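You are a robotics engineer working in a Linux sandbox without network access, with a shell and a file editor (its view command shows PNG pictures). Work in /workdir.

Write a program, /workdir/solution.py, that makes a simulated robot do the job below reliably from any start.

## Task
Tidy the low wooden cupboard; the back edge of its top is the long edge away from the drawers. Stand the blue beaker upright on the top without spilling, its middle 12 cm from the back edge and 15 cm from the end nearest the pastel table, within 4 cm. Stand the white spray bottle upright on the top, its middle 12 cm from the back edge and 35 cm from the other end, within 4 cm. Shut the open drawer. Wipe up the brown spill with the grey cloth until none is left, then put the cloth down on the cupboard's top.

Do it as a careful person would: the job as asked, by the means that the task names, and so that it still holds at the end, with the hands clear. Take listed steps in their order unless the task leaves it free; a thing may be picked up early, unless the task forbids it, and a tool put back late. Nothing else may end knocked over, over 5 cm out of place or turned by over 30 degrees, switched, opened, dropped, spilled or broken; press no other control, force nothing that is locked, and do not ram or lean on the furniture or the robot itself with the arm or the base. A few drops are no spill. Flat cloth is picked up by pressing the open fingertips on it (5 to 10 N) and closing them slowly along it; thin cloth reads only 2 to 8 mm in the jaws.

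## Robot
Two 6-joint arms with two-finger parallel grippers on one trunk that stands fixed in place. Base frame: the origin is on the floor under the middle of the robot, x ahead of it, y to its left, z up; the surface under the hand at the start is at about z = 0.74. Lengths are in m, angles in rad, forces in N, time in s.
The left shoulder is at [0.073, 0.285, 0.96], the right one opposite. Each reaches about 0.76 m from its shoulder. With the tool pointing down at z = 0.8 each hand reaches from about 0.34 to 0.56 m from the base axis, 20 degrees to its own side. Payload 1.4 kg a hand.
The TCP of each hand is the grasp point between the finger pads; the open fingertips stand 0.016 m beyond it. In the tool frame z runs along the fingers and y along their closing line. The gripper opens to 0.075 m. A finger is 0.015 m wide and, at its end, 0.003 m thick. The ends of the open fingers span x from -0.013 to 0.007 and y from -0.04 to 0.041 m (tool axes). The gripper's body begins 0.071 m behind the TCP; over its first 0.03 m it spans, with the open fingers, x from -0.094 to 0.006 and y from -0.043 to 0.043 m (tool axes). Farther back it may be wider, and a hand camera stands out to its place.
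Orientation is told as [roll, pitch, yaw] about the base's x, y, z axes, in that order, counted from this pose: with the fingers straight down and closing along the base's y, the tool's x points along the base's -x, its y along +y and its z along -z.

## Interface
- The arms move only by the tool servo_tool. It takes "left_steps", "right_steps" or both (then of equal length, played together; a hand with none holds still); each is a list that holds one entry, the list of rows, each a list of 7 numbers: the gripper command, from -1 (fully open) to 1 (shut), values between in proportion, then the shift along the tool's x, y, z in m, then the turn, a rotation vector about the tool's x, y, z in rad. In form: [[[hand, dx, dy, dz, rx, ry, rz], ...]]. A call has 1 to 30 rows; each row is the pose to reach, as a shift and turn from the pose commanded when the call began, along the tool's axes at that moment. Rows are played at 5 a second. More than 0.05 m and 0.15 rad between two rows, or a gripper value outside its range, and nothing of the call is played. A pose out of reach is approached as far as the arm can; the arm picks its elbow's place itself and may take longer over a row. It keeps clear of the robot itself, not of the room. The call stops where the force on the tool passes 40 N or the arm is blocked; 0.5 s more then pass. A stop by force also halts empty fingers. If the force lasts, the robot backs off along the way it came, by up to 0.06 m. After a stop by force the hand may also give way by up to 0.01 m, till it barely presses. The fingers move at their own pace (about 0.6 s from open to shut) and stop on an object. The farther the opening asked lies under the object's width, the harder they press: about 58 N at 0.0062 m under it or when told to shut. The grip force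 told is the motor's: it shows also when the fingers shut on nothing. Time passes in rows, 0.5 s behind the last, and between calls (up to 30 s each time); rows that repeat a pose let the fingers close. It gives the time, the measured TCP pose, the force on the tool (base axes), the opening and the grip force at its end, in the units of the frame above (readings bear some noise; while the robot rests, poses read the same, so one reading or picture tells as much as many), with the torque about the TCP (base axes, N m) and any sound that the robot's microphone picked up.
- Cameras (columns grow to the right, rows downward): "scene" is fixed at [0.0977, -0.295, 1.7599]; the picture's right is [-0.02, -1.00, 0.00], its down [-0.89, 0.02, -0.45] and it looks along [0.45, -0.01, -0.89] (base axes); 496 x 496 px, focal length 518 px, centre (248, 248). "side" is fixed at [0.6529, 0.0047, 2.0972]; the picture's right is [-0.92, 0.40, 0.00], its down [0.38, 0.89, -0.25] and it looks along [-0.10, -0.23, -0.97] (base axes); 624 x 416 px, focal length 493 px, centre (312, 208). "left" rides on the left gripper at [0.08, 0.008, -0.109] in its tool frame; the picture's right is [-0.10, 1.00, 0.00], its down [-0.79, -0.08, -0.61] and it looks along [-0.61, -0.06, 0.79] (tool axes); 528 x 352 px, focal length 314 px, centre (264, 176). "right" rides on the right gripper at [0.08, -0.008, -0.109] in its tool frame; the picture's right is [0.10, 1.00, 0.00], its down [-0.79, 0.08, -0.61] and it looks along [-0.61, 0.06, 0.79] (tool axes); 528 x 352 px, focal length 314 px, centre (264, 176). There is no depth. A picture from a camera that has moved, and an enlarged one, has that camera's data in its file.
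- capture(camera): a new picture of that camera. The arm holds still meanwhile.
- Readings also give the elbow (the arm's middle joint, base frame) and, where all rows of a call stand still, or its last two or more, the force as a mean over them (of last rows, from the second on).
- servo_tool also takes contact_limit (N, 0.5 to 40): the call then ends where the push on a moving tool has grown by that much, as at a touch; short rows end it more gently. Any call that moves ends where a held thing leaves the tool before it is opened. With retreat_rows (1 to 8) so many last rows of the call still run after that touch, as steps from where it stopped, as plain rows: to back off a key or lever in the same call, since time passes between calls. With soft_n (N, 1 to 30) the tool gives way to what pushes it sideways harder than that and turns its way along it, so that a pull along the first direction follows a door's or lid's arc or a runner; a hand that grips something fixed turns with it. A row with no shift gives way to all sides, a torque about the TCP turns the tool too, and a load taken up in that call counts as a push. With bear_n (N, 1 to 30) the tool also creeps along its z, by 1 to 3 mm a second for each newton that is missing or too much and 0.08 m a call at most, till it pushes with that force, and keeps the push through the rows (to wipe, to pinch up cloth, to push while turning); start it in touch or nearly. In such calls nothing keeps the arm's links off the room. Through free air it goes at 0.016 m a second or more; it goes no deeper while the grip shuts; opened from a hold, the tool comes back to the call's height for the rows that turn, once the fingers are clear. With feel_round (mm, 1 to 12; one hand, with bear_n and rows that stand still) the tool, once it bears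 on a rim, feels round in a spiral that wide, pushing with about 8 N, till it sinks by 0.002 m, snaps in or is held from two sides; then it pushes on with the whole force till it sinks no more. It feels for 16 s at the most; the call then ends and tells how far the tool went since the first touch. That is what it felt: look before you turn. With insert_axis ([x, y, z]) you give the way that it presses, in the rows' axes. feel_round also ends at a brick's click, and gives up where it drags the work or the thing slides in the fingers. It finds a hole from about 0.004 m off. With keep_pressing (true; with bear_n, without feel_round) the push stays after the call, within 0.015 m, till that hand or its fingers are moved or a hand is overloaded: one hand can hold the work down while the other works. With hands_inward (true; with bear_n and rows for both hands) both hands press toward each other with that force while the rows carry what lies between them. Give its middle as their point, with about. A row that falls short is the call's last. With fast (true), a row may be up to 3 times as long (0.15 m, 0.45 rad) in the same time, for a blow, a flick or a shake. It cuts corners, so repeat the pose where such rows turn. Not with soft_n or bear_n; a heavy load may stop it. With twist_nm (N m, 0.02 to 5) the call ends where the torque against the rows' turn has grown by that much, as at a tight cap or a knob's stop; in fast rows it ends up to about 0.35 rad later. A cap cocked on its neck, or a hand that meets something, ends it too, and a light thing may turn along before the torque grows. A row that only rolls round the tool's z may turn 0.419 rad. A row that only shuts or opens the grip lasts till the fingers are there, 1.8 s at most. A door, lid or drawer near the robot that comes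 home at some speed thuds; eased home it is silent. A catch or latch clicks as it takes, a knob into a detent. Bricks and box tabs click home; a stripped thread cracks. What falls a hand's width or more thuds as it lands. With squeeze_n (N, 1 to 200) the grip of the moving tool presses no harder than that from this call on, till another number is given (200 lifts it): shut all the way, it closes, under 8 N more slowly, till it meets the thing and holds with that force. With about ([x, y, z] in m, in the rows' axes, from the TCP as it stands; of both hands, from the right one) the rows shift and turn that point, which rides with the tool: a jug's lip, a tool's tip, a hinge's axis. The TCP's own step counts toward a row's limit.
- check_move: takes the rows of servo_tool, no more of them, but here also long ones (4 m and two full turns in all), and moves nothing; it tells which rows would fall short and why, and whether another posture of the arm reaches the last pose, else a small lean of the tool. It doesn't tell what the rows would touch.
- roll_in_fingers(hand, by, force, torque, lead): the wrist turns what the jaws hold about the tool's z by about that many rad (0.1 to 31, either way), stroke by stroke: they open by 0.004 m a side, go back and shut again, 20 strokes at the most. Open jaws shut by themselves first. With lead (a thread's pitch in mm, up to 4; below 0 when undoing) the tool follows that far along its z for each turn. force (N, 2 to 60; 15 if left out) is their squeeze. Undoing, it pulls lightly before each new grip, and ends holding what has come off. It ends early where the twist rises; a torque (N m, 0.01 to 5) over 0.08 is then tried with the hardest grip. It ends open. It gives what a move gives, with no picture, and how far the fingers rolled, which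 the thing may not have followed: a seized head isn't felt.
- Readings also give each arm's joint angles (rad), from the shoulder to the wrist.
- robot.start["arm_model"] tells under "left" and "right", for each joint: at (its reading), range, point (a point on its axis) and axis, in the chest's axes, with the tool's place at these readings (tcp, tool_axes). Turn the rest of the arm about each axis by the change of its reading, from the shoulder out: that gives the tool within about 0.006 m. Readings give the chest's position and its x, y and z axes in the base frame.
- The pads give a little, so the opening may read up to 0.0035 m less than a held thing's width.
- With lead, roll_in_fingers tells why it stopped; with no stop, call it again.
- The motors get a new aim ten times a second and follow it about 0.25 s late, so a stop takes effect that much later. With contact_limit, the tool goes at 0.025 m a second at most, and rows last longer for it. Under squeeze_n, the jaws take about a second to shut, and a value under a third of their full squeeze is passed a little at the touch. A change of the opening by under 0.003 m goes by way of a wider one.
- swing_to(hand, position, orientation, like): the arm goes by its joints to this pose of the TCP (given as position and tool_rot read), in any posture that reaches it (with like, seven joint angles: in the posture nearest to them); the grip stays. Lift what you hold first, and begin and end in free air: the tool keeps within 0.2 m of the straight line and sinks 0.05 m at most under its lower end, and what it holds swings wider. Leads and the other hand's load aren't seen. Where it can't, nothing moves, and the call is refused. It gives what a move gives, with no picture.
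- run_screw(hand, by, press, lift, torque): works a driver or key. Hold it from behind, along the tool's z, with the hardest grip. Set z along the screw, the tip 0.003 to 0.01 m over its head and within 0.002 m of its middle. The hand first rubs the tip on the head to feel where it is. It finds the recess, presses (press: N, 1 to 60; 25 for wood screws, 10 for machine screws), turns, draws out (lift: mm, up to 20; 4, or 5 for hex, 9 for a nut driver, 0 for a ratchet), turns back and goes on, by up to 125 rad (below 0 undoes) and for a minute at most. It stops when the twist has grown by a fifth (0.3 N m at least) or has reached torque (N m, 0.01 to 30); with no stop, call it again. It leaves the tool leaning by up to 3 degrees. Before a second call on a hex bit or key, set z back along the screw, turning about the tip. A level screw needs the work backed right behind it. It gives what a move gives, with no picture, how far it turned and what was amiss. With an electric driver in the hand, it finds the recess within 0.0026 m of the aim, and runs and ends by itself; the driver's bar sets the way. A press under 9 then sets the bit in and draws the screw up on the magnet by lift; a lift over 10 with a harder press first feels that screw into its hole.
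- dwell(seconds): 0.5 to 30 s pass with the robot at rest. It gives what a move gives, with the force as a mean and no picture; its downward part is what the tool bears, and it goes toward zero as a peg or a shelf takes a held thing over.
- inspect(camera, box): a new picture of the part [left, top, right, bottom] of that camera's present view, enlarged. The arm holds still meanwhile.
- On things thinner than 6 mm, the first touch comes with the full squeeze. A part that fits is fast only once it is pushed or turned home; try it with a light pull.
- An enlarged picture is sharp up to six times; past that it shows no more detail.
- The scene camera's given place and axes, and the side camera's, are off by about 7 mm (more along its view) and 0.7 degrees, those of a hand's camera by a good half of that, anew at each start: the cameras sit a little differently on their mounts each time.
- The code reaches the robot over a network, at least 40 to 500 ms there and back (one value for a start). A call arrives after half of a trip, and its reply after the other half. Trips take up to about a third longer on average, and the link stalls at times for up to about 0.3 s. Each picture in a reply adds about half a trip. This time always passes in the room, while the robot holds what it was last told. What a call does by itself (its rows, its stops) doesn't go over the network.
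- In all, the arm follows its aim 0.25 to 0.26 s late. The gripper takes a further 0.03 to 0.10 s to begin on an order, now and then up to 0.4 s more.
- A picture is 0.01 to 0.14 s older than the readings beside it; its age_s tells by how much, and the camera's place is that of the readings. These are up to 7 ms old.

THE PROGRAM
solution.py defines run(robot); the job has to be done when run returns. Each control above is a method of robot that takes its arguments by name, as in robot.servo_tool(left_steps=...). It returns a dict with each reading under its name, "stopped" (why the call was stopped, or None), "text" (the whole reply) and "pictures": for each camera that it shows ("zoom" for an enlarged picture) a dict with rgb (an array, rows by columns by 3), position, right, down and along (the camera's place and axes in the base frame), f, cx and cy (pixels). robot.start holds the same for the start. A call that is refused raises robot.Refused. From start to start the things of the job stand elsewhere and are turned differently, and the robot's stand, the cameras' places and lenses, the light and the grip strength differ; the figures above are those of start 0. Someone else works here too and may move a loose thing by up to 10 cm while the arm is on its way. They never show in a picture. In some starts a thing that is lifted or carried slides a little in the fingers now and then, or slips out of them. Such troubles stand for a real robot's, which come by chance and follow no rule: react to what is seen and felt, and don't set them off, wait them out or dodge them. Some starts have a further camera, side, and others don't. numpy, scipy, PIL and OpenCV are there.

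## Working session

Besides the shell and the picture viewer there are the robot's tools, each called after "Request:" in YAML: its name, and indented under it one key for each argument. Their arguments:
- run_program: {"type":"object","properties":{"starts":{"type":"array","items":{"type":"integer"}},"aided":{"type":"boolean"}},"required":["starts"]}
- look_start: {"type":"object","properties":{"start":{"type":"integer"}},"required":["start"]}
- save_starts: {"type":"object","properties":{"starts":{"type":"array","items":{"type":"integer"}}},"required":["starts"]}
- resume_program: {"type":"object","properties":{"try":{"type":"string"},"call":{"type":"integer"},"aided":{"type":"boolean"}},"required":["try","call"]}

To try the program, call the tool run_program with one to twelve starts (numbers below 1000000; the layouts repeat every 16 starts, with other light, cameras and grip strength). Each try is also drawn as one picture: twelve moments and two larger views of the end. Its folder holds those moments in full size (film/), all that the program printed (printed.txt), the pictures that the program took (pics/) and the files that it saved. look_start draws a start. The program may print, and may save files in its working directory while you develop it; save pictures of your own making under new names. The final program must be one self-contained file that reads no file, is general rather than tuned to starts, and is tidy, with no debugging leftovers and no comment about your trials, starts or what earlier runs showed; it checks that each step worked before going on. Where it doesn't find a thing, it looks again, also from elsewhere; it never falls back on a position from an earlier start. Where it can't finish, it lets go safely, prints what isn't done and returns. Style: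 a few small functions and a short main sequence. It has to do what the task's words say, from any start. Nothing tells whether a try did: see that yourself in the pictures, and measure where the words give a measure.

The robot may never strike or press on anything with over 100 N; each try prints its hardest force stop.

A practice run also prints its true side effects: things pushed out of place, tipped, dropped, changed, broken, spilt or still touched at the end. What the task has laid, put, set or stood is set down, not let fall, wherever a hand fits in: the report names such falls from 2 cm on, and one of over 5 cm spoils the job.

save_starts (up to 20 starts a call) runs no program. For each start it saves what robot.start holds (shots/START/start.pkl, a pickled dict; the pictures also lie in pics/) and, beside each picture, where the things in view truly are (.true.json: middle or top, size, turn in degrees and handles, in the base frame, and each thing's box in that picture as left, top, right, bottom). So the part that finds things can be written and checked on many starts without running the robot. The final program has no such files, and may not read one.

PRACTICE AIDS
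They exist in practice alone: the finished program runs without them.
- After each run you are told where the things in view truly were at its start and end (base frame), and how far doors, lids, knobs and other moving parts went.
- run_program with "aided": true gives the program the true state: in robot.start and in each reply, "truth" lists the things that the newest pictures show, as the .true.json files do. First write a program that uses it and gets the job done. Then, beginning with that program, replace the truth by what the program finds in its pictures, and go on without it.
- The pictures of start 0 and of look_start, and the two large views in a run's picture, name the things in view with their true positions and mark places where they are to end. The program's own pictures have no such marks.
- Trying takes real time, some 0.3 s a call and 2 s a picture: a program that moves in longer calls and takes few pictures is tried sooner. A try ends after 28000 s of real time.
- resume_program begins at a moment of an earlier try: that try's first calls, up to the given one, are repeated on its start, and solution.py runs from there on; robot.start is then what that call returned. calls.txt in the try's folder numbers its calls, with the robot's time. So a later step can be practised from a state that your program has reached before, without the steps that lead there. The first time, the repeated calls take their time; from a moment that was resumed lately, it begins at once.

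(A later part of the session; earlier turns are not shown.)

Request:
run_program:
  starts: [19,21,24,28,29,31,6,30,26,36,17,23]
  aided: true

```text
start 19: the program ran to its end; ended at 340 s after 138 calls; force stops 0; side effects: none; picture: runs/032_start19/film.png
truly, at the start (base frame, m): water beaker middle [0.549, -0.459, 0.805], turned -172.0 degrees; low cupboard top top [0.576, -0.293, 0.74], turned -135.0 degrees; cleaning spray middle [0.816, -0.276, 0.875], turned 155.0 degrees; top low cupboard drawer middle [0.442, -0.159, 0.355], slid to 0.1 (shut 0.0, open 0.365); dusting rag middle [0.708, -0.031, 0.743]; sponge middle [0.337, -0.47, 0.756]; spare rice jar middle [0.006, -0.701, 0.807], turned -135.0 degrees; lid middle [-0.049, -0.813, 0.852], turned -135.0 degrees
truly, at the end (base frame, m): water beaker middle [0.43, -0.579, 0.805], turned 166.0 degrees; low cupboard top top [0.576, -0.293, 0.74], turned -135.0 degrees; cleaning spray middle [0.738, -0.301, 0.875], turned 158.0 degrees; top low cupboard drawer middle [0.513, -0.23, 0.355], slid to -0.0 (shut 0.0, open 0.365); dusting rag middle [0.69, -0.067, 0.753]; sponge middle [0.337, -0.47, 0.756]
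truly, parts that move: top low cupboard drawer slides from 0 (shut) to 365 (open) mm: 100 at the start, -0 to 100 on the way, -0 at the end; cleaning spray trigger turns from 0 (shut) to 20 (open) degrees: -0 at the start, -0 to -0 on the way, -0 at the end; right low cupboard door turns from 0 (shut) to 108 (open) degrees: 0 at the start, 0 to 0 on the way, 0 at the end; left low cupboard door turns from 0 (shut) to 108 (open) degrees: 0 at the start, 0 to 0 on the way, 0 at the end; bottom low cupboard drawer slides from 0 (shut) to 365 (open) mm: 0 at the start, 0 to 0 on the way, 0 at the end
Done: stand the beaker at its place
Done: stand the bottle at its place
Done: shut the drawer
Done: wipe up the spill and put the cloth down

start 21: the program ran to its end; ended at 346 s after 125 calls; force stops 0; side effects: none; picture: runs/032_start21/film.png
truly, at the start (base frame, m): water beaker middle [0.194, -0.591, 0.805], turned -82.0 degrees; low cupboard top top [0.3, -0.515, 0.74], turned -180.0 degrees; cleaning spray middle [0.514, -0.697, 0.875], turned 163.0 degrees; top low cupboard drawer middle [0.3, -0.325, 0.355], slid to 0.1 (shut 0.0, open 0.365); dusting rag middle [0.578, -0.422, 0.743]; sponge middle [0.005, -0.47, 0.756]; right low cupboard door middle [0.077, -0.279, 0.61], turned to 0.0 degrees (shut 0.0, open 108.0)
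truly, at the end (base frame, m): water beaker middle [-0.003, -0.618, 0.805], turned -135.0 degrees; low cupboard top top [0.3, -0.515, 0.74], turned -180.0 degrees; cleaning spray middle [0.398, -0.619, 0.875], turned -177.0 degrees; top low cupboard drawer middle [0.3, -0.425, 0.355], slid to -0.0 (shut 0.0, open 0.365); dusting rag middle [0.558, -0.433, 0.753]; sponge middle [0.005, -0.47, 0.756]; lid middle [-0.392, -0.4, 0.877], turned -180.0 degrees
truly, parts that move: top low cupboard drawer slides from 0 (shut) to 365 (open) mm: 100 at the start, -0 to 100 on the way, -0 at the end; right low cupboard door turns from 0 (shut) to 108 (open) degrees: 0 at the start, 0 to 0 on the way, 0 at the end; cleaning spray trigger turns from 0 (shut) to 20 (open) degrees: -0 at the start, -0 to -0 on the way, -0 at the end; left low cupboard door turns from 0 (shut) to 108 (open) degrees: 0 at the start, 0 to 0 on the way, 0 at the end; bottom low cupboard drawer slides from 0 (shut) to 365 (open) mm: 0 at the start, 0 to 0 on the way, 0 at the end
Done: stand the beaker at its place
Done: stand the bottle at its place
Done: shut the drawer
Done: wipe up the spill and put the cloth down

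start 24: the program ran to its end; ended at 340 s after 128 calls; force stops 0; side effects: none; picture: runs/032_start24/film.png
truly, at the start (base frame, m): water beaker middle [0.575, -0.541, 0.805], turned 29.0 degrees; low cupboard top top [0.576, -0.364, 0.74], turned -135.0 degrees; cleaning spray middle [0.824, -0.208, 0.875], turned -145.0 degrees; top low cupboard drawer middle [0.442, -0.23, 0.355], slid to 0.1 (shut 0.0, open 0.365); dusting rag middle [0.708, -0.102, 0.743]; spare rice jar middle [0.006, -0.772, 0.807], turned -135.0 degrees; sponge middle [0.437, -0.508, 0.756]; right low cupboard door middle [0.251, -0.355, 0.61], turned to 0.0 degrees (shut 0.0, open 108.0); grimy pastel middle [-0.134, -0.742, 0.751], turned -49.0 degrees; lid middle [-0.049, -0.884, 0.852], turned -135.0 degrees
truly, at the end (base frame, m): water beaker middle [0.445, -0.65, 0.805], turned 15.0 degrees; low cupboard top top [0.576, -0.364, 0.74], turned -135.0 degrees; cleaning spray middle [0.717, -0.353, 0.875], turned -165.0 degrees; top low cupboard drawer middle [0.513, -0.3, 0.355], slid to -0.0 (shut 0.0, open 0.365); dusting rag middle [0.687, -0.129, 0.749]
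truly, parts that move: top low cupboard drawer slides from 0 (shut) to 365 (open) mm: 100 at the start, -0 to 100 on the way, -0 at the end; right low cupboard door turns from 0 (shut) to 108 (open) degrees: 0 at the start, 0 to 0 on the way, 0 at the end; cleaning spray trigger turns from 0 (shut) to 20 (open) degrees: -0 at the start, -0 to -0 on the way, -0 at the end; left low cupboard door turns from 0 (shut) to 108 (open) degrees: 0 at the start, 0 to 0 on the way, 0 at the end; bottom low cupboard drawer slides from 0 (shut) to 365 (open) mm: 0 at the start, 0 to 0 on the way, 0 at the end
Done: stand the beaker at its place
Done: stand the bottle at its place
Done: shut the drawer
Done: wipe up the spill and put the cloth down

start 28: the program ran to its end; ended at 380 s after 139 calls; force stops 0; side effects: none; picture: runs/032_start28/film.png
truly, at the start (base frame, m): water beaker middle [0.545, -0.605, 0.805], turned 112.0 degrees; low cupboard top top [0.506, -0.435, 0.74], turned -135.0 degrees; cleaning spray middle [0.767, -0.375, 0.875], turned 128.0 degrees; top low cupboard drawer middle [0.371, -0.3, 0.355], slid to 0.1 (shut 0.0, open 0.365); dusting rag middle [0.637, -0.172, 0.743]; sponge middle [0.284, -0.593, 0.756]; lid middle [-0.065, -0.843, 0.877], turned -135.0 degrees; right low cupboard door middle [0.181, -0.425, 0.61], turned to 0.0 degrees (shut 0.0, open 108.0); left low cupboard door middle [0.496, -0.11, 0.61], turned to 0.0 degrees (shut 0.0, open 108.0)
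truly, at the end (base frame, m): water beaker middle [0.377, -0.717, 0.805], turned 86.0 degrees; low cupboard top top [0.506, -0.435, 0.74], turned -135.0 degrees; cleaning spray middle [0.653, -0.433, 0.875], turned 160.0 degrees; top low cupboard drawer middle [0.442, -0.371, 0.355], slid to 0.0005 (shut 0.0, open 0.365); dusting rag middle [0.63, -0.173, 0.752]
truly, parts that move: top low cupboard drawer slides from 0 (shut) to 365 (open) mm: 100 at the start, 0.5 to 100 on the way, 0.5 at the end; right low cupboard door turns from 0 (shut) to 108 (open) degrees: 0 at the start, 0 to 0 on the way, 0 at the end; left low cupboard door turns from 0 (shut) to 108 (open) degrees: 0 at the start, 0 to 0 on the way, 0 at the end; cleaning spray trigger turns from 0 (shut) to 20 (open) degrees: -0 at the start, -0 to -0 on the way, -0 at the end
Done: stand the beaker at its place
Done: stand the bottle at its place
Done: shut the drawer
Done: wipe up the spill and put the cloth down

start 29: the program ran to its end; ended at 341 s after 129 calls; force stops 0; side effects: none; picture: runs/032_start29/film.png
truly, at the start (base frame, m): water beaker middle [0.203, -0.586, 0.805], turned -52.0 degrees; low cupboard top top [0.3, -0.515, 0.74], turned -180.0 degrees; cleaning spray middle [0.623, -0.674, 0.875], turned -149.0 degrees; top low cupboard drawer middle [0.3, -0.325, 0.355], slid to 0.1 (shut 0.0, open 0.365); dusting rag middle [0.578, -0.422, 0.743]; sponge middle [0.016, -0.47, 0.756]
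truly, at the end (base frame, m): water beaker middle [-0.001, -0.627, 0.805], turned -86.0 degrees; low cupboard top top [0.3, -0.515, 0.74], turned -180.0 degrees; cleaning spray middle [0.4, -0.624, 0.875], turned -166.0 degrees; top low cupboard drawer middle [0.3, -0.425, 0.355], slid to -0.0 (shut 0.0, open 0.365); dusting rag middle [0.569, -0.423, 0.753]; sponge middle [0.016, -0.47, 0.756]
truly, parts that move: top low cupboard drawer slides from 0 (shut) to 365 (open) mm: 100 at the start, -0 to 100 on the way, -0 at the end; cleaning spray trigger turns from 0 (shut) to 20 (open) degrees: -0 at the start, -0 to -0 on the way, -0 at the end; right low cupboard door turns from 0 (shut) to 108 (open) degrees: 0 at the start, 0 to 0 on the way, 0 at the end; left low cupboard door turns from 0 (shut) to 108 (open) degrees: 0 at the start, 0 to 0 on the way, 0 at the end; bottom low cupboard drawer slides from 0 (shut) to 365 (open) mm: 0 at the start, 0 to 0 on the way, 0 at the end
Done: stand the beaker at its place
Done: stand the bottle at its place
Done: shut the drawer
Done: wipe up the spill and put the cloth down

start 31: the program ran to its end; ended at 348 s after 131 calls; force stops 0; side effects: none; picture: runs/032_start31/film.png
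truly, at the start (base frame, m): water beaker middle [0.245, -0.687, 0.805], turned 91.0 degrees; low cupboard top top [0.3, -0.515, 0.74], turned -180.0 degrees; cleaning spray middle [0.572, -0.639, 0.875], turned 17.0 degrees; top low cupboard drawer middle [0.3, -0.325, 0.355], slid to 0.1 (shut 0.0, open 0.365); dusting rag middle [0.578, -0.422, 0.743]; sponge middle [0.1, -0.525, 0.756]
truly, at the end (base frame, m): water beaker middle [0.023, -0.624, 0.805], turned 54.0 degrees; low cupboard top top [0.3, -0.515, 0.74], turned -180.0 degrees; cleaning spray middle [0.396, -0.632, 0.875], turned -47.0 degrees; top low cupboard drawer middle [0.3, -0.425, 0.355], slid to -0.0 (shut 0.0, open 0.365); dusting rag middle [0.572, -0.412, 0.751]; sponge middle [0.1, -0.525, 0.756]; cleaning spray trigger middle [0.371, -0.605, 0.965], turned to -0.0 degrees (shut 0.0, open 20.0)
truly, parts that move: top low cupboard drawer slides from 0 (shut) to 365 (open) mm: 100 at the start, -0 to 100 on the way, -0 at the end; cleaning spray trigger turns from 0 (shut) to 20 (open) degrees: -0 at the start, -0 to -0 on the way, -0 at the end; right low cupboard door turns from 0 (shut) to 108 (open) degrees: 0 at the start, 0 to 0 on the way, 0 at the end; left low cupboard door turns from 0 (shut) to 108 (open) degrees: 0 at the start, 0 to 0 on the way, 0 at the end; bottom low cupboard drawer slides from 0 (shut) to 365 (open) mm: 0 at the start, 0 to 0 on the way, 0 at the end
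Done: stand the beaker at its place
Done: stand the bottle at its place
Done: shut the drawer
Done: wipe up the spill and put the cloth down

start 6: the program ran to its end; ended at 352 s after 135 calls; force stops 0; side effects: none; picture: runs/032_start6/film.png
truly, at the start (base frame, m): water beaker middle [0.251, -0.696, 0.805], turned -136.0 degrees; low cupboard top top [0.3, -0.515, 0.74], turned -180.0 degrees; cleaning spray middle [0.59, -0.638, 0.875], turned 19.0 degrees; top low cupboard drawer middle [0.3, -0.325, 0.355], slid to 0.1 (shut 0.0, open 0.365); dusting rag middle [0.578, -0.422, 0.743]; sponge middle [0.185, -0.47, 0.756]
truly, at the end (base frame, m): water beaker middle [0.029, -0.624, 0.805], turned -154.0 degrees; low cupboard top top [0.3, -0.515, 0.74], turned -180.0 degrees; cleaning spray middle [0.397, -0.623, 0.875], turned -47.0 degrees; top low cupboard drawer middle [0.3, -0.425, 0.355], slid to -0.0 (shut 0.0, open 0.365); dusting rag middle [0.579, -0.416, 0.749]; cleaning spray trigger middle [0.372, -0.596, 0.965], turned to -0.0 degrees (shut 0.0, open 20.0); sponge middle [0.185, -0.47, 0.756]
truly, parts that move: top low cupboard drawer slides from 0 (shut) to 365 (open) mm: 100 at the start, -0 to 100 on the way, -0 at the end; cleaning spray trigger turns from 0 (shut) to 20 (open) degrees: -0 at the start, -0 to -0 on the way, -0 at the end; right low cupboard door turns from 0 (shut) to 108 (open) degrees: 0 at the start, 0 to 0 on the way, 0 at the end; left low cupboard door turns from 0 (shut) to 108 (open) degrees: 0 at the start, 0 to 0 on the way, 0 at the end; bottom low cupboard drawer slides from 0 (shut) to 365 (open) mm: 0 at the start, 0 to 0 on the way, 0 at the end
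Done: stand the beaker at its place
Done: stand the bottle at its place
Done: shut the drawer
Done: wipe up the spill and put the cloth down

start 30: the program ran to its end; ended at 309 s after 131 calls; force stops 0; side effects: none; picture: runs/032_start30/film.png
truly, at the start (base frame, m): water beaker middle [0.157, -0.627, 0.805], turned 105.0 degrees; low cupboard top top [0.3, -0.515, 0.74], turned -180.0 degrees; cleaning spray middle [0.698, -0.602, 0.875], turned -131.0 degrees; top low cupboard drawer middle [0.3, -0.325, 0.355], slid to 0.1 (shut 0.0, open 0.365); dusting rag middle [0.578, -0.422, 0.743]; sponge middle [0.055, -0.47, 0.756]
truly, at the end (base frame, m): water beaker middle [0.009, -0.611, 0.805], turned 70.0 degrees; low cupboard top top [0.3, -0.515, 0.74], turned -180.0 degrees; cleaning spray middle [0.403, -0.608, 0.875], turned -148.0 degrees; top low cupboard drawer middle [0.3, -0.425, 0.355], slid to -0.0 (shut 0.0, open 0.365); dusting rag middle [0.563, -0.422, 0.753]
truly, parts that move: top low cupboard drawer slides from 0 (shut) to 365 (open) mm: 100 at the start, -0 to 100 on the way, -0 at the end; right low cupboard door turns from 0 (shut) to 108 (open) degrees: 0 at the start, 0 to 0 on the way, 0 at the end; cleaning spray trigger turns from 0 (shut) to 20 (open) degrees: -0 at the start, -0 to -0 on the way, -0 at the end; left low cupboard door turns from 0 (shut) to 108 (open) degrees: 0 at the start, 0 to 0 on the way, 0 at the end
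Done: stand the beaker at its place
Done: stand the bottle at its place
Done: shut the drawer
Done: wipe up the spill and put the cloth down

start 26: the program ran to its end; ended at 350 s after 133 calls; force stops 0; side effects: none; picture: runs/032_start26/film.png
truly, at the start (base frame, m): water beaker middle [0.631, -0.565, 0.805], turned -62.0 degrees; low cupboard top top [0.506, -0.435, 0.74], turned -135.0 degrees; cleaning spray middle [0.772, -0.385, 0.875], turned 63.0 degrees; top low cupboard drawer middle [0.371, -0.301, 0.355], slid to 0.1 (shut 0.0, open 0.365); dusting rag middle [0.637, -0.173, 0.743]; sponge middle [0.366, -0.511, 0.756]; right low cupboard door middle [0.181, -0.425, 0.61], turned to 0.0 degrees (shut 0.0, open 108.0)
truly, at the end (base frame, m): water beaker middle [0.388, -0.721, 0.805], turned -101.0 degrees; low cupboard top top [0.506, -0.435, 0.74], turned -135.0 degrees; cleaning spray middle [0.643, -0.431, 0.875], turned 95.0 degrees; top low cupboard drawer middle [0.442, -0.371, 0.355], slid to -0.0 (shut 0.0, open 0.365); dusting rag middle [0.628, -0.216, 0.751]; lid middle [-0.065, -0.843, 0.877], turned -135.0 degrees
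truly, parts that move: top low cupboard drawer slides from 0 (shut) to 365 (open) mm: 100 at the start, -0 to 100 on the way, -0 at the end; right low cupboard door turns from 0 (shut) to 108 (open) degrees: 0 at the start, 0 to 0 on the way, 0 at the end; cleaning spray trigger turns from 0 (shut) to 20 (open) degrees: -0 at the start, -0 to -0 on the way, -0 at the end; left low cupboard door turns from 0 (shut) to 108 (open) degrees: 0 at the start, 0 to 0 on the way, 0 at the end; bottom low cupboard drawer slides from 0 (shut) to 365 (open) mm: 0 at the start, 0 to 0 on the way, 0 at the end
Done: stand the beaker at its place
Done: stand the bottle at its place
Done: shut the drawer
Done: wipe up the spill and put the cloth down

start 36: the program ran to its end; ended at 324 s after 127 calls; force stops 0; side effects: none; picture: runs/032_start36/film.png
truly, at the start (base frame, m): water beaker middle [0.174, -0.652, 0.805], turned 43.0 degrees; low cupboard top top [0.3, -0.515, 0.74], turned -180.0 degrees; cleaning spray middle [0.544, -0.632, 0.875], turned -139.0 degrees; top low cupboard drawer middle [0.3, -0.325, 0.355], slid to 0.1 (shut 0.0, open 0.365); dusting rag middle [0.578, -0.422, 0.743]; sponge middle [0.017, -0.47, 0.756]
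truly, at the end (base frame, m): water beaker middle [-0.005, -0.617, 0.805], turned 7.0 degrees; low cupboard top top [0.3, -0.515, 0.74], turned -180.0 degrees; cleaning spray middle [0.395, -0.612, 0.875], turned -151.0 degrees; top low cupboard drawer middle [0.3, -0.425, 0.355], slid to -0.0 (shut 0.0, open 0.365); dusting rag middle [0.557, -0.455, 0.755]
truly, parts that move: top low cupboard drawer slides from 0 (shut) to 365 (open) mm: 100 at the start, -0 to 100 on the way, -0 at the end; cleaning spray trigger turns from 0 (shut) to 20 (open) degrees: -0 at the start, -0 to -0 on the way, -0 at the end; right low cupboard door turns from 0 (shut) to 108 (open) degrees: 0 at the start, 0 to 0 on the way, 0 at the end; left low cupboard door turns from 0 (shut) to 108 (open) degrees: 0 at the start, 0 to 0 on the way, 0 at the end; bottom low cupboard drawer slides from 0 (shut) to 365 (open) mm: 0 at the start, 0 to 0 on the way, 0 at the end
Done: stand the beaker at its place
Done: stand the bottle at its place
Done: shut the drawer
Done: wipe up the spill and put the cloth down

start 17: the program ran to its end; ended at 310 s after 134 calls; force stops 0; side effects: none; picture: runs/032_start17/film.png
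truly, at the start (base frame, m): water beaker middle [0.697, 0.473, 0.805], turned 16.0 degrees; low cupboard top top [0.506, 0.435, 0.74], turned -45.0 degrees; cleaning spray middle [0.355, 0.828, 0.875], turned -115.0 degrees; top low cupboard drawer middle [0.371, 0.301, 0.355], slid to 0.1 (shut 0.0, open 0.365); dusting rag middle [0.243, 0.566, 0.743]; left low cupboard door middle [0.181, 0.425, 0.61], turned to 0.0 degrees (shut 0.0, open 108.0); sponge middle [0.595, 0.241, 0.756]; right low cupboard door middle [0.496, 0.11, 0.61], turned to 0.0 degrees (shut 0.0, open 108.0)
truly, at the end (base frame, m): water beaker middle [0.804, 0.286, 0.805], turned -35.0 degrees; low cupboard top top [0.506, 0.435, 0.74], turned -45.0 degrees; cleaning spray middle [0.501, 0.583, 0.875], turned -167.0 degrees; top low cupboard drawer middle [0.442, 0.371, 0.355], slid to -0.0 (shut 0.0, open 0.365); dusting rag middle [0.264, 0.553, 0.756]
truly, parts that move: top low cupboard drawer slides from 0 (shut) to 365 (open) mm: 100 at the start, -0 to 100 on the way, -0 at the end; left low cupboard door turns from 0 (shut) to 108 (open) degrees: 0 at the start, 0 to 0 on the way, 0 at the end; right low cupboard door turns from 0 (shut) to 108 (open) degrees: 0 at the start, 0 to 0 on the way, 0 at the end; cleaning spray trigger turns from 0 (shut) to 20 (open) degrees: -0 at the start, -0 to -0 on the way, -0 at the end
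Done: stand the beaker at its place
Done: stand the bottle at its place
Done: shut the drawer
Done: wipe up the spill and put the cloth down

start 23: the program ran to its end; ended at 423 s after 140 calls; force stops 0; side effects: none; picture: runs/032_start23/film.png
truly, at the start (base frame, m): water beaker middle [0.764, 0.42, 0.805], turned -134.0 degrees; low cupboard top top [0.506, 0.435, 0.74], turned -45.0 degrees; cleaning spray middle [0.387, 0.731, 0.875], turned 9.0 degrees; top low cupboard drawer middle [0.371, 0.301, 0.355], slid to 0.1 (shut 0.0, open 0.365); dusting rag middle [0.243, 0.566, 0.743]; sponge middle [0.592, 0.238, 0.756]; left low cupboard door middle [0.181, 0.425, 0.61], turned to 0.0 degrees (shut 0.0, open 108.0); cleaning spray trigger middle [0.351, 0.726, 0.965], turned to -0.0 degrees (shut 0.0, open 20.0)
truly, at the end (base frame, m): water beaker middle [0.814, 0.308, 0.805], turned -90.0 degrees; low cupboard top top [0.506, 0.435, 0.74], turned -45.0 degrees; cleaning spray middle [0.502, 0.569, 0.875], turned 33.0 degrees; top low cupboard drawer middle [0.442, 0.371, 0.355], slid to 0.0005 (shut 0.0, open 0.365); dusting rag middle [0.268, 0.562, 0.756]
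truly, parts that move: top low cupboard drawer slides from 0 (shut) to 365 (open) mm: 100 at the start, 0.5 to 100 on the way, 0.5 at the end; left low cupboard door turns from 0 (shut) to 108 (open) degrees: 0 at the start, 0 to 0 on the way, 0 at the end; cleaning spray trigger turns from 0 (shut) to 20 (open) degrees: -0 at the start, -0 to -0 on the way, -0 at the end; right low cupboard door turns from 0 (shut) to 108 (open) degrees: 0 at the start, 0 to 0 on the way, 0 at the end
Trouble: out of reach
Trouble: out of reach
Trouble: out of reach
Trouble: out of reach
Trouble: out of reach
Done: stand the beaker at its place
Done: stand the bottle at its place
Done: shut the drawer
Done: wipe up the spill and put the cloth down
```

```bash
cd /workdir/dev; export OMP_NUM_THREADS=1; python rep.py 032; grep -E "STEP|TROUBLE|plan|sight|OFF" ../runs/032_start23/trace.txt | cut -c1-200
```

```text
6 (6) | beaker[-247,78] s0.55[1,-22,16] s0.7[0,3,-1] beaker[-26,4] | bottle[-190,14] s0.31[-7,15,-3] s0.32[0,2,3] bottle[4,0] | CLICK | stains 0 | beaker[-26,4] | bottle[4,0] 
17 (1) | beaker[-192,59] s0.76[3,5,17] s0.51[-2,-1,-5] beaker[12,1] | bottle[-273,61] s0.48[-23,5,3] s0.51[4,4,0] bottle[-4,-6] | CLICK | stains 0 | beaker[12,2] | bottle[-4,-6] 
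19 (3) | beaker[-169,-3] s0.61[6,-11,-6] s0.65[1,1,3] beaker[0,-2] | bottle[-83,51] s0.47[9,-1,-14] s0.42[6,-3,5] bottle[-11,14] | CLICK | stains 0 | beaker[0,-2] | bottle[-11,14] 
21 (5) | beaker[-193,-32] s0.86[19,48,-1] s0.66[-1,-12,-4] beaker[9,-3] | bottle[-114,71] s0.3[13,-21,-24] s0.24[-1,-4,8] bottle[3,-7] | <row 3 (right hand): the arm was blocked (hand on something o> <row 19 (right hand): the arm was blocked (hand on something > <row 19 (right hand): the arm was blocked (hand on something > CLICK | stains 0 | beaker[9,-3] | bottle[3,-7] 
23 (7) | beaker[-105,69] s0.54[30,-7,-9] s0.37[3,-3,6] beaker[8,27] !!out of reach!! beaker[8,27] !!out of reach!! beaker[8,27] !!out of reach!! beaker[8,26] !!out of reach!! beaker[8,27] !!out of reach!! beaker[8,27] | bottle[-186,23] s0.41[-15,6,-2] s0.41[1,1,1] bottle[9,-12] | CLICK | stains 0 | beaker[8,27] | bottle[9,-12] 
24 (8) | beaker[-180,21] s0.61[5,-20,7] s0.72[-5,0,0] beaker[-14,7] | bottle[-180,-36] s0.38[-10,12,6] s0.34[6,2,1] bottle[-5,-10] | CLICK | stains 0 | beaker[-14,7] | bottle[-5,-10] 
26 (10) | beaker[-296,77] s0.55[11,-22,24] s0.68[-4,-1,-4] beaker[-16,17] | bottle[-122,47] s0.47[-12,13,5] s0.48[0,-3,-3] bottle[1,-12] | CLICK | stains 0 | beaker[-16,18] | bottle[1,-12] 
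28 (12) | beaker[-204,42] s0.73[-11,-3,3] s0.69[4,1,-1] beaker[-6,4] | bottle[-124,33] s0.57[-16,10,-7] s0.55[4,-3,3] bottle[0,-8] | CLICK | stains 0 | beaker[-6,4] | bottle[0,-8] 
29 (13) | beaker[-209,-34] s0.76[1,-2,2] s0.75[0,2,1] beaker[-4,9] | bottle[-222,53] s0.21[12,-7,-2] s0.22[-5,-3,2] bottle[-2,3] | <row 3 (right hand): the arm was blocked (hand on something o> CLICK | stains 0 | beaker[-4,9] | bottle[-3,4] 
30 (14) | beaker[-149,8] s0.76[-6,10,-1] s0.66[1,0,0] beaker[-1,-9] | bottle[-294,-16] s0.29[1,-2,-8] s0.25[1,1,3] bottle[5,-11] | CLICK | stains 0 | beaker[-1,-9] | bottle[5,-11] 
31 (15) | beaker[-241,68] s0.68[-12,7,18] s0.69[-1,0,-2] beaker[-17,4] | bottle[-174,14] s0.34[5,-4,-8] s0.33[-5,1,-4] bottle[4,8] | CLICK | stains 0 | beaker[-17,4] | bottle[4,8] 
36 (4) | beaker[-180,34] s0.76[4,10,7] s0.77[-1,0,1] beaker[0,-2] | bottle[-145,11] s0.27[13,-8,-9] s0.24[0,0,4] bottle[2,-10] | <row 3 (right hand): the arm was blocked (hand on something o> CLICK | stains 0 | beaker[0,-2] | bottle[1,-10] 
STEP stand the beaker at its place
OFF beaker [-0.1046  0.0688 -0.    ]
plan beaker left 0.0199 [-0.0076  0.1855  0.0046  1.1228  0.5303  0.    ] turn 59 room [0.0649] elbow [1.7  1.17 0.87 0.83 0.87 0.81 0.84 0.68]
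plan beaker right -1.3309 [-0.0008  0.001   0.      0.325   0.3496  0.    ] turn 96 room [-1.2] elbow [0.24 0.24 0.24 0.24 0.24 0.24 0.24 0.24]
sight beaker 0.54 [ 0.0303 -0.0067 -0.0088] [ 1.9  0.3 -0.5] 
plan beaker left 0.0124 [0.0001 0.2235 0.0076 1.314  0.5876 0.    ] turn 59 room [0.0552] elbow [1.76 1.18 0.78 0.77 0.82 0.77 0.78 0.7 ]
sight beaker 0.37 [ 0.0028 -0.0027  0.0056] [2.7 3.3 7.8] 
plan beaker left 0.0113 [0.019  0.2231 0.0094 1.3253 0.6243 0.    ] turn 59 room [0.0541] elbow [1.76 1.18 0.78 0.76 0.82 0.76 0.78 0.69]
OFF beaker [ 0.0079  0.0266 -0.    ]
plan beaker left -1.3309 [ 0.0025 -0.0002  0.      0.3262 -0.5698  0.    ] turn 55 room [-1.2] elbow [0.24 0.24 0.24 0.24 0.24 0.24 0.24 0.24]
plan beaker right -1.3309 [ 0.0018 -0.0011  0.      0.3263 -0.5448  0.    ] turn 94 room [-1.2] elbow [0.24 0.24 0.24 0.24 0.24 0.24 0.24 0.24]
TROUBLE out of reach
OFF beaker [ 0.008   0.0266 -0.    ]
plan beaker left -1.3309 [ 0.0028  0.0001  0.      0.3263 -0.5818  0.    ] turn 55 room [-1.2] elbow [0.24 0.24 0.24 0.24 0.24 0.24 0.24 0.24]
plan beaker right -1.3309 [-0.003  -0.0005  0.      0.325   0.7313  0.    ] turn 94 room [-1.2] elbow [0.24 0.24 0.24 0.24 0.24 0.24 0.24 0.24]
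TROUBLE out of reach
OFF beaker [0.0079 0.0266 0.    ]
plan beaker left -1.3309 [-0.003  -0.0018  0.      0.3261  0.6527  0.    ] turn 55 room [-1.2] elbow [0.24 0.24 0.24 0.24 0.24 0.24 0.24 0.24]
plan beaker right -1.3309 [-0.0024 -0.0011  0.      0.325   0.5571  0.    ] turn 94 room [-1.2] elbow [0.24 0.24 0.24 0.24 0.24 0.24 0.24 0.24]
TROUBLE out of reach
OFF beaker [ 0.0079  0.0265 -0.    ]
plan beaker left -1.3309 [ 0.0029  0.0018  0.      0.3262 -0.0693  0.    ] turn 55 room [-1.2] elbow [0.24 0.24 0.24 0.24 0.24 0.24 0.24 0.24]
plan beaker right -1.3309 [-0.0008 -0.0004  0.      0.3257 -0.6404  0.    ] turn 94 room [-1.2] elbow [0.24 0.24 0.24 0.24 0.24 0.24 0.24 0.24]
TROUBLE out of reach
OFF beaker [0.0078 0.0267 0.    ]
plan beaker left -1.3309 [-0.001   0.0001  0.      0.3249 -0.1124  0.    ] turn 55 room [-1.2] elbow [0.24 0.24 0.24 0.24 0.24 0.24 0.24 0.24]
plan beaker right -1.3309 [-0.0017  0.0019  0.      0.3256  1.      0.    ] turn 94 room [-1.2] elbow [0.24 0.24 0.24 0.24 0.24 0.24 0.24 0.24]
TROUBLE out of reach
OFF beaker [ 0.0079  0.0267 -0.    ]
STEP stand the bottle at its place
OFF bottle [-0.1865  0.0232  0.    ]
plan bottle left 0.0657 [-0.7424 -0.0634  0.0002  1.5357  0.0169  0.1513] turn 180 room [0.058] elbow [2.18 2.08 1.9  1.9  2.16 2.23 2.23 2.54]
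plan bottle right -1.3271 [-0.9    -0.0057  0.0001  1.8     0.02    0.1375] turn 194 room [-1.2] elbow [0.24 0.24 0.24 0.24 0.24 0.24 0.24 0.24]
sight bottle 0.41 [-0.0149  0.0058 -0.0024] [0.5 2.9 0.1] 
plan bottle left 0.0652 [-0.7752 -0.0001  0.0003  1.5315  0.0178  0.1571] turn 180 room [0.0644] elbow [2.15 2.07 1.9  1.9  2.19 2.27 2.27 2.58]
sight bottle 0.41 [0.0014 0.001  0.0013] [0.5 4.1 0.2] 
plan bottle left 0.0654 [-0.7746 -0.0126  0.      1.5401  0.02    0.1581] turn 180 room [0.0642] elbow [2.15 2.06 1.89 1.89 2.18 2.25 2.25 2.56]
OFF bottle [ 0.0093 -0.0121 -0.    ]
STEP shut the drawer
plan push left 0.0175 [ 0.1543  0.46   -0.3394  0.5505  1.2206 -0.1587  0.908   1.3458] hard [379. 508. 609. 685.] elbow [1.28 1.27 1.22 1.13] slack [0.3  0.26 0.21 0.13]
plan push right -0.0219 [ 0.2516  0.46    0.2755  0.7509 -1.2108  0.3463  0.7637 -1.198 ] hard [1819. 2886. 4415. 7029.] elbow [1.71 1.46 1.2  0.82] slack [0.24 0.23 0.18 0.06]
STEP wipe up the spill and put the cloth down
plan wipe left 0.015 [ 0.      0.3169  0.0092  0.1509 -0.0089  0.1837]
plan wipe right -1.2817 [ 0.0001  3.1431 -0.0045  0.3519 -0.0011  0.3541]
STEP stand the beaker at its place
OFF beaker [ 0.0079  0.0266 -0.    ]
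STEP stand the bottle at its place
OFF bottle [ 0.0092 -0.012   0.    ]
```

View /workdir/dev/v.png

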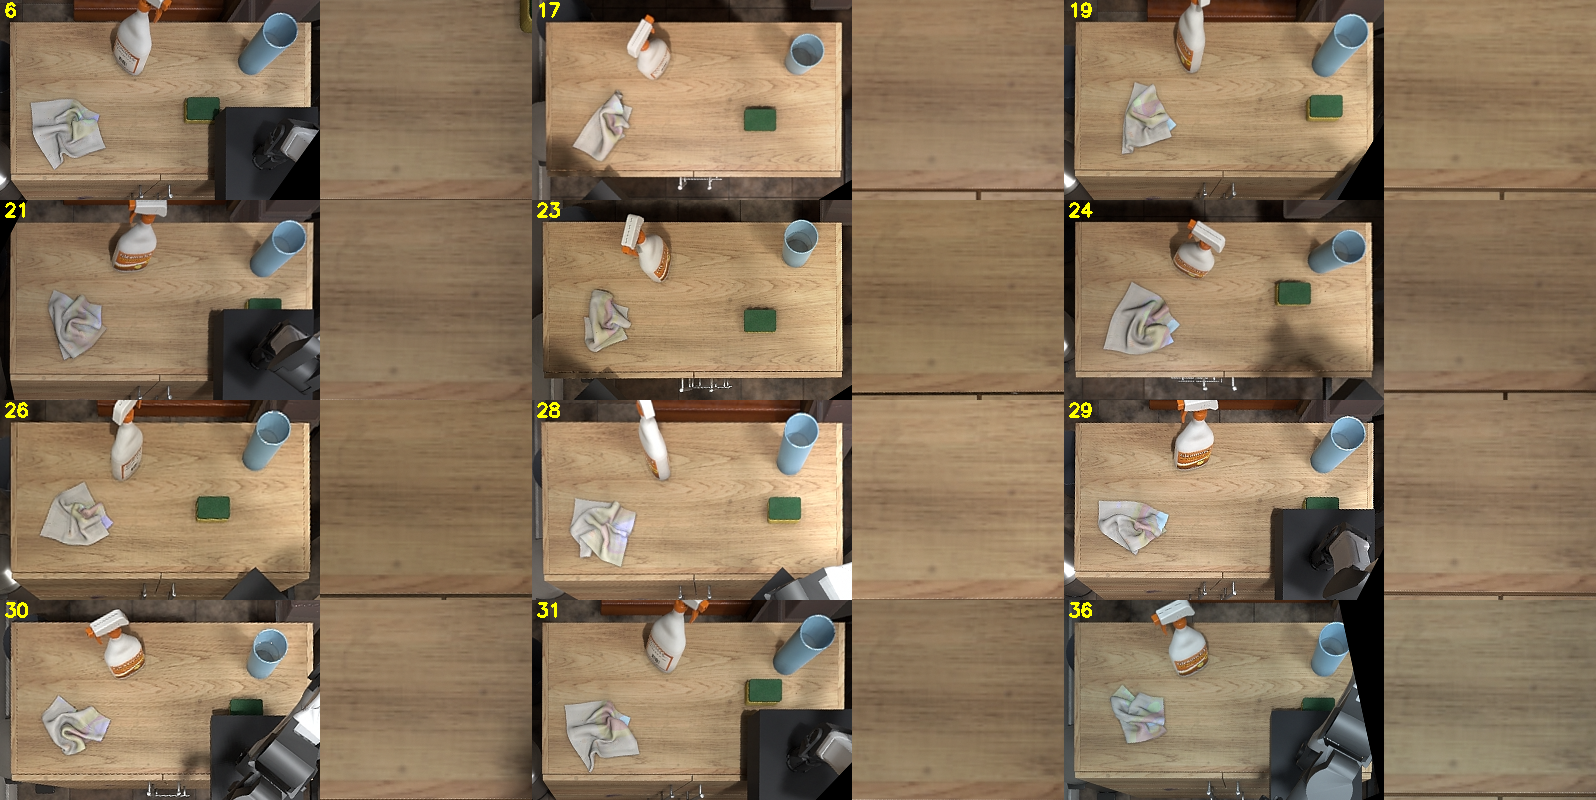

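```bash
cd /workdir/runs; for s in 23 17 6 31 26; do echo == $s; awk '/STEP stand the beaker/,/STEP stand the bottle/' 032_start$s/trace.txt | awk '/plan beaker/{n++} n>=4' | head -16 | sed -E "s/\('(drawer|ng rag|sponge| spray)[^)]*\),? ?//g" | cut -c1-200 | grep -v -E "spot|TROUBLE|room \[-"; done
```

```text
== 23
plan beaker left 0.0113 [0.019  0.2231 0.0094 1.3253 0.6243 0.    ] turn 59 room [0.0541] elbow [1.76 1.18 0.78 0.76 0.82 0.76 0.78 0.69]
    l 1 t 64.1 [0.7429, 0.4539, 0.8958] err [-1. -1. -4.] F [-5.1, -0.7, 2.2] gap 0.0752 q [ 0.23  1.03  1.18 -0.38 -0.05  0.01] lag [ 3. -7.  5.  0. -6.  5.]   
    l 1 t 65.3 [0.7431, 0.4536, 0.8962] err [-1. -1. -4.] F [-9.2, -2.9, 1.2] gap 0.0752 q [ 0.23  1.03  1.18 -0.38 -0.05  0.01] lag [ 2. -5.  7.  2. -6.  5.]   
    l 1 t 66.5 [0.7446, 0.4547, 0.8992] err [ 1. -0. -1.] F [-6.5, -0.5, 0.6] gap 0.0752 q [ 0.23  1.03  1.17 -0.38 -0.05  0.01] lag [ 2. -2.  1.  3. -3.  4.]   
    l 5 t 68.5 [0.7853, 0.4637, 0.8756] err [ 3.  2. 11.] F [-16.2, -3.5, 2.5] gap 0.0752 q [ 0.23  1.3   0.75 -0.25 -0.05  0.01] lag [  3.  -4. -22.   8.  -6.   5.]   
    l 1 t 69.7 [0.7829, 0.4623, 0.8692] err [1. 1. 4.] F [3.9, 1.4, 1.2] gap 0.0752 q [ 0.23  1.29  0.78 -0.26 -0.05  0.01] lag [  3.  -8. -18.   2.  -7.   5.]   
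    l 1 t 70.9 [0.7824, 0.4625, 0.867] err [0. 1. 2.] F [-9.7, -2.7, 2.5] gap 0.0752 q [ 0.23  1.29  0.78 -0.26 -0.05  0.01] lag [  4. -10. -18.  -1.  -8.   5.]   
PIC 7 left [('beaker', [0.764, 0.42, 0.805], 0, None), ]
    l 1 t 73.2 [0.7839, 0.4607, 0.8695] err [ 2. -1.  4.] F [-2.2, -0.7, 1.7] gap 0.0041 q [ 0.23  1.29  0.78 -0.27 -0.05  0.01] lag [  1. -10. -16. -13.  -8.   2.]   
    l 30 t 80.3 [0.796, 0.3425, 0.8736] err [-0.  3.  9.] F [-2.4, 0.0, 2.3] gap 0.0025 q [ 0.01  1.28  0.78 -0.24  0.21 -0.04] lag [  3. -24. -14.  12.   6.  12.]   
PIC 8 left [('beaker', [0.813, 0.307, 0.808], 4, None), ]
    l 1 t 82.1 [0.7953, 0.3433, 0.8736] err [-1.  1.  0.] F [8.3, -0.2, 0.6] gap 0.0025 q [ 0.01  1.28  0.78 -0.24  0.21 -0.04] lag [  3. -10. -13.   2.  -2.   5.]   
    l 1 t 83.7 [0.7953, 0.3433, 0.8733] err [-1.  1. -0.] F [4.0, -0.1, 0.6] gap 0.0752 q [ 0.01  1.28  0.78 -0.25  0.21 -0.04] lag [  1.  -8. -13.  -0.  -1.   5.]   
    l 6 t 85.9 [0.7936, 0.3425, 0.9172] err [ -2.  -1. -26.] F [10.8, 1.3, -2.5] gap 0.0752 q [ 0.01  1.22  0.7  -0.07  0.21 -0.04] lag [  1.  20.   4. -13.  -6.   5.]   
    l 24 t 91.7 [0.2698, 0.1514, 1.1593] err [ 0. -5. 12.] F [1.5, 2.2, 2.5] gap 0.0752 q [-0.65 -0.74  1.97  0.74  0.06 -0.  ] lag [-51.  10. -31. -10.  56.  -5.]   
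PIC 9 scene [('beaker', [0.814, 0.308, 0.805], 0, None), ]
== 17
plan beaker left 0.0147 [-0.0002 -0.2097  0.007   1.2615 -0.4292  0.    ] turn 46 room [0.0402] elbow [2.03 1.57 1.35 1.33 1.16 0.78 0.82 0.67]
    l 1 t 57.5 [0.6846, 0.427, 0.9175] err [2. 3. 3.] F [-0.4, -0.1, 1.0] gap 0.0749 q [ 0.18  0.75  1.56 -0.45  0.09 -0.03] lag [ 16.  -4. -13.  -9.   9.   5.]   
    l 1 t 58.2 [0.6848, 0.4249, 0.9171] err [2. 1. 2.] F [4.7, 1.9, -0.8] gap 0.0749 q [ 0.18  0.75  1.56 -0.44  0.08 -0.03] lag [ 19.  -3. -18. -10.   2.   3.]   
    l 1 t 59.1 [0.6838, 0.4227, 0.9139] err [ 1. -1. -1.] F [1.3, -0.2, -0.1] gap 0.0749 q [ 0.18  0.75  1.57 -0.44  0.08 -0.03] lag [ 17.  -0. -21.  -7.  -3.   4.]   
    l 5 t 60.7 [0.7175, 0.4309, 0.8766] err [-2. -3. -1.] F [-8.0, -2.0, 1.5] gap 0.0749 q [ 0.18  0.95  1.36 -0.42  0.08 -0.02] lag [ 15. -12.  -1. -11.   1.   4.]   
    l 1 t 61.5 [0.7195, 0.4325, 0.8772] err [-0. -2. -0.] F [-8.0, -1.5, 0.8] gap 0.0749 q [ 0.18  0.96  1.35 -0.42  0.08 -0.02] lag [ 15. -11.  -1.  -9.  -0.   5.]   
PIC 7 left [('beaker', [0.697, 0.473, 0.805], 0, None), ]
    l 1 t 62.8 [0.7205, 0.4339, 0.8791] err [ 1. -0.  2.] F [-5.5, -1.5, 1.4] gap 0.0099 q [ 0.18  0.96  1.34 -0.42  0.08 -0.02] lag [ 15. -11. -10.  -5.   7.   8.]   
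    l 30 t 69.7 [0.7872, 0.2515, 0.8848] err [ 2. -1.  7.] F [-2.4, 0.2, 1.1] gap 0.0064 q [-0.03  1.23  0.78 -0.12 -0.18  0.06] lag [ 14.  -8. -38.  24.  -1.   3.]   
PIC 8 left [('beaker', [0.802, 0.288, 0.809], 6, None), ]
    l 1 t 70.6 [0.7872, 0.2506, 0.8838] err [ 0. -1. -1.] F [-18.1, 1.0, 1.9] gap 0.0064 q [-0.03  1.23  0.76 -0.09 -0.18  0.06] lag [ 15.  -3. -29.  18.   2.   4.]   
    l 1 t 71.8 [0.7886, 0.2506, 0.883] err [ 1. -1. -2.] F [-1.2, -0.5, 0.8] gap 0.0751 q [-0.03  1.24  0.75 -0.09 -0.18  0.06] lag [ 15.   6. -37.  15.  -3.   4.]   
    l 6 t 73.6 [0.7892, 0.2495, 0.9513] err [ 1. -1. -2.] F [-15.6, 0.7, -2.0] gap 0.0751 q [-0.03  1.22  0.52  0.16 -0.18  0.06] lag [ 15.  -1. -19.  -4.   1.   4.]   
    l 21 t 78.4 [0.2985, 0.2015, 1.1523] err [5. 0. 5.] F [0.4, -0.1, 4.1] gap 0.0751 q [-0.38 -0.73  1.97  0.75 -0.03  0.  ] lag [ 25.  24. -28.   4. -26.   2.]   
PIC 9 scene [('beaker', [0.804, 0.286, 0.805], 0, None), ]
== 6
plan beaker right 0.03 [-0.0003  0.0006  0.      0.4505  0.5754  0.    ] turn 113 room [0.1074] elbow [1.5  1.51 1.59 1.52 1.89 2.07 2.14 1.93]
    r 1 t 66.4 [0.2805, -0.6846, 0.9391] err [-0. -4. -0.] F [0.8, -2.7, 0.1] gap 0.0748 q [-1.04  0.42  1.5   0.78 -0.05  0.1 ] lag [-7.  5. -7.  1. -6.  5.]   
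    r 1 t 67.3 [0.2794, -0.6826, 0.9362] err [-1. -2. -3.] F [4.2, -4.8, 2.2] gap 0.0748 q [-1.04  0.42  1.51  0.77 -0.05  0.09] lag [-11.  14.  -8.  -0.  -5.   3.]   
    r 1 t 68.2 [0.2814, -0.6811, 0.9369] err [ 1. -0. -3.] F [1.2, -3.2, -0.5] gap 0.0748 q [-1.04  0.42  1.51  0.77 -0.05  0.1 ] lag [-10.  21. -10.  -1.  -4.   4.]   
    r 6 t 70.2 [0.2892, -0.697, 0.8871] err [ 1. -0.  9.] F [0.2, 1.9, 1.1] gap 0.0748 q [-1.04  0.5   1.59  0.59 -0.04  0.09] lag [-8. -7. -8.  4. -4.  5.]   
    r 1 t 71.2 [0.2886, -0.696, 0.8788] err [1. 1. 0.] F [-0.5, 0.0, 2.4] gap 0.0748 q [-1.04  0.52  1.6   0.57 -0.04  0.09] lag [-7. -8. -2. -4. -3.  4.]   
PIC 7 right [('beaker', [0.251, -0.696, 0.805], 0, None), ]
    r 1 t 72.8 [0.2877, -0.6974, 0.8793] err [-0. -1.  1.] F [1.2, -1.0, 1.5] gap 0.0042 q [-1.04  0.52  1.59  0.58 -0.05  0.08] lag [-9. -6. -7. -0. -7. -3.]   
    r 30 t 79.7 [0.0509, -0.6413, 0.8825] err [4. 2. 4.] F [2.3, 4.2, 4.1] gap 0.0041 q [-1.59  0.1   2.13  0.46 -0.05  0.13] lag [ -1. -15. -13.  23.   3.  11.]   
PIC 8 right [('beaker', [0.027, -0.624, 0.807], 2, None), ]
    r 1 t 81.0 [0.0523, -0.6412, 0.8827] err [1. 0. 0.] F [0.6, -2.1, 3.6] gap 0.0041 q [-1.58  0.1   2.13  0.46 -0.05  0.13] lag [-5. -4. -6.  4. -4.  6.]   
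    r 1 t 82.4 [0.0523, -0.6408, 0.8805] err [ 1.  0. -2.] F [0.0, 1.5, 0.9] gap 0.0745 q [-1.59  0.11  2.14  0.45 -0.05  0.13] lag [-7. -3. -1. -5. -1.  2.]   
    r 6 t 84.3 [0.0541, -0.6391, 0.9403] err [  2.   2. -10.] F [-0.4, 0.5, -3.3] gap 0.0745 q [-1.58  0.04  1.95  0.72 -0.05  0.13] lag [-5. 14.  9. -9. -3.  6.]   
    r 8 t 86.7 [0.0022, -0.5477, 1.1554] err [-0. -1.  8.] F [2.0, -1.3, 0.1] gap 0.0745 q [-1.82 -0.76  1.99  0.74  0.03 -0.  ] lag [-22.  -6. -10. -12.  33.  -2.]   
PIC 9 scene [('beaker', [0.029, -0.624, 0.805], 0, None), ]
== 31
plan beaker right 0.03 [-0.0003  0.0006  0.      0.4505  0.5754  0.    ] turn 132 room [0.1049] elbow [1.61 1.64 1.72 1.66 1.96 2.1  2.17 1.96]
    r 6 t 67.3 [0.277, -0.6761, 0.8809] err [ 1. -1.  1.] F [-0.6, 2.3, 1.7] gap 0.0751 q [-1.04  0.43  1.72  0.54 -0.05  0.09] lag [  6.  -6. -16.   3. -13.   1.]   
PIC 7 right [('beaker', [0.245, -0.687, 0.805], 0, None), ]
    r 1 t 69.3 [0.2763, -0.6768, 0.8814] err [ 1. -2.  1.] F [-0.5, 2.1, 1.0] gap 0.004 q [-1.04  0.43  1.72  0.54 -0.06  0.09] lag [  6.  -6. -17.   1. -19.   1.]   
    r 30 t 76.2 [0.0445, -0.6387, 0.8894] err [ 5. -4.  9.] F [1.7, -0.7, 8.9] gap 0.0039 q [-1.61  0.07  2.15  0.45 -0.05  0.14] lag [  9. -23. -27.  13.   5.  15.]   
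PIC 8 right [('beaker', [0.02, -0.624, 0.808], 4, None), ]
    r 1 t 77.6 [0.046, -0.6386, 0.8896] err [2. 0. 0.] F [0.5, 0.9, 1.0] gap 0.0039 q [-1.61  0.07  2.15  0.46 -0.04  0.14] lag [  5.  -8. -13.   5.  -6.   7.]   
    r 1 t 79.0 [0.0459, -0.6385, 0.8887] err [ 1.  0. -1.] F [-0.7, 0.1, 1.9] gap 0.0751 q [-1.61  0.07  2.15  0.46 -0.04  0.14] lag [  5.  -4. -13.   5.  -5.   7.]   
    r 6 t 81.0 [0.0478, -0.6373, 0.9473] err [  2.   1. -11.] F [-0.1, 1.2, -3.7] gap 0.0751 q [-1.6   0.02  1.96  0.72 -0.04  0.14] lag [ 10.  12.  10. -17. -13.  11.]   
    r 8 t 83.4 [-0.0001, -0.5484, 1.1558] err [-2. -1.  8.] F [1.5, -1.0, 2.0] gap 0.0751 q [-1.83 -0.75  1.98  0.74  0.04 -0.  ] lag [-33.   3. -17.  -8.  37.  -3.]   
PIC 9 scene [('beaker', [0.023, -0.624, 0.805], 0, None), ]
OFF beaker [-0.0168  0.0045  0.    ]
STEP stand the bottle at its place
STEP stand the beaker at its place
PIC 28 scene [('beaker', [0.023, -0.624, 0.805], 0, None), ]
== 26
plan beaker right 0.027 [-0.1156  0.0015  0.      0.8238 -0.8254  0.    ] turn 83 room [0.1072] elbow [1.41 1.05 0.91 0.83 1.43 1.61 1.66 1.5 ]
    r 1 t 66.9 [0.5913, -0.5976, 0.9342] err [-0.  1.  0.] F [-7.0, 4.6, -2.0] gap 0.0751 q [-0.5   0.81  1.05  0.46 -0.05  0.04] lag [-14. -15.   6.  -7.   1.  -5.]   
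    r 5 t 68.8 [0.6167, -0.6129, 0.88] err [ 1.  2. -2.] F [-10.2, 4.8, -0.9] gap 0.0751 q [-0.5   1.    0.91  0.41 -0.05  0.04] lag [-13.  -7.  -0.  -4.  -1.  -3.]   
PIC 7 right [('beaker', [0.631, -0.565, 0.805], 0, None), ]
    r 1 t 70.5 [0.6186, -0.6127, 0.8811] err [ 2.  2. -1.] F [-3.7, 2.3, 0.7] gap 0.0049 q [-0.5   1.01  0.9   0.41 -0.04  0.04] lag [-13.  -4.  -8.  -4.   4.   0.]   
    r 30 t 77.3 [0.3412, -0.7621, 0.8855] err [ 0. -2.  4.] F [2.1, -5.1, 5.3] gap 0.0045 q [-1.04  0.58  1.64  0.11  0.06 -0.07] lag [-15.  -9. -22.  19.  -6. -11.]   
PIC 8 right [('beaker', [0.388, -0.721, 0.806], 1, None), ]
    r 1 t 78.6 [0.3412, -0.7623, 0.8853] err [ 0. -0. -0.] F [-2.8, 4.5, -0.4] gap 0.0045 q [-1.04  0.58  1.63  0.12  0.06 -0.07] lag [-17.  -9.  -3.  -0.   2.  -6.]   
    r 1 t 80.0 [0.342, -0.7629, 0.8844] err [ 1. -1. -1.] F [-1.3, 3.5, -0.2] gap 0.0746 q [-1.04  0.59  1.62  0.12  0.06 -0.07] lag [-16.  -4.  -8.   2.   0.  -6.]   
    r 6 t 82.0 [0.3428, -0.7616, 0.9384] err [  1.   1. -16.] F [-0.2, -0.7, -5.0] gap 0.0746 q [-1.03  0.54  1.46  0.36  0.06 -0.07] lag [-13.  14.  11. -16.  -1.  -2.]   
    r 17 t 86.3 [0.0047, -0.5483, 1.1535] err [ 2. -1.  6.] F [-0.7, -0.5, 3.7] gap 0.0746 q [-1.8  -0.76  2.    0.73  0.02 -0.  ] lag [ -1.  -9.  -2. -17.  16.  -2.]   
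PIC 9 scene [('beaker', [0.388, -0.721, 0.805], 0, None), ]
OFF beaker [-0.0162  0.0174 -0.    ]
STEP stand the bottle at its place
STEP stand the beaker at its place
```

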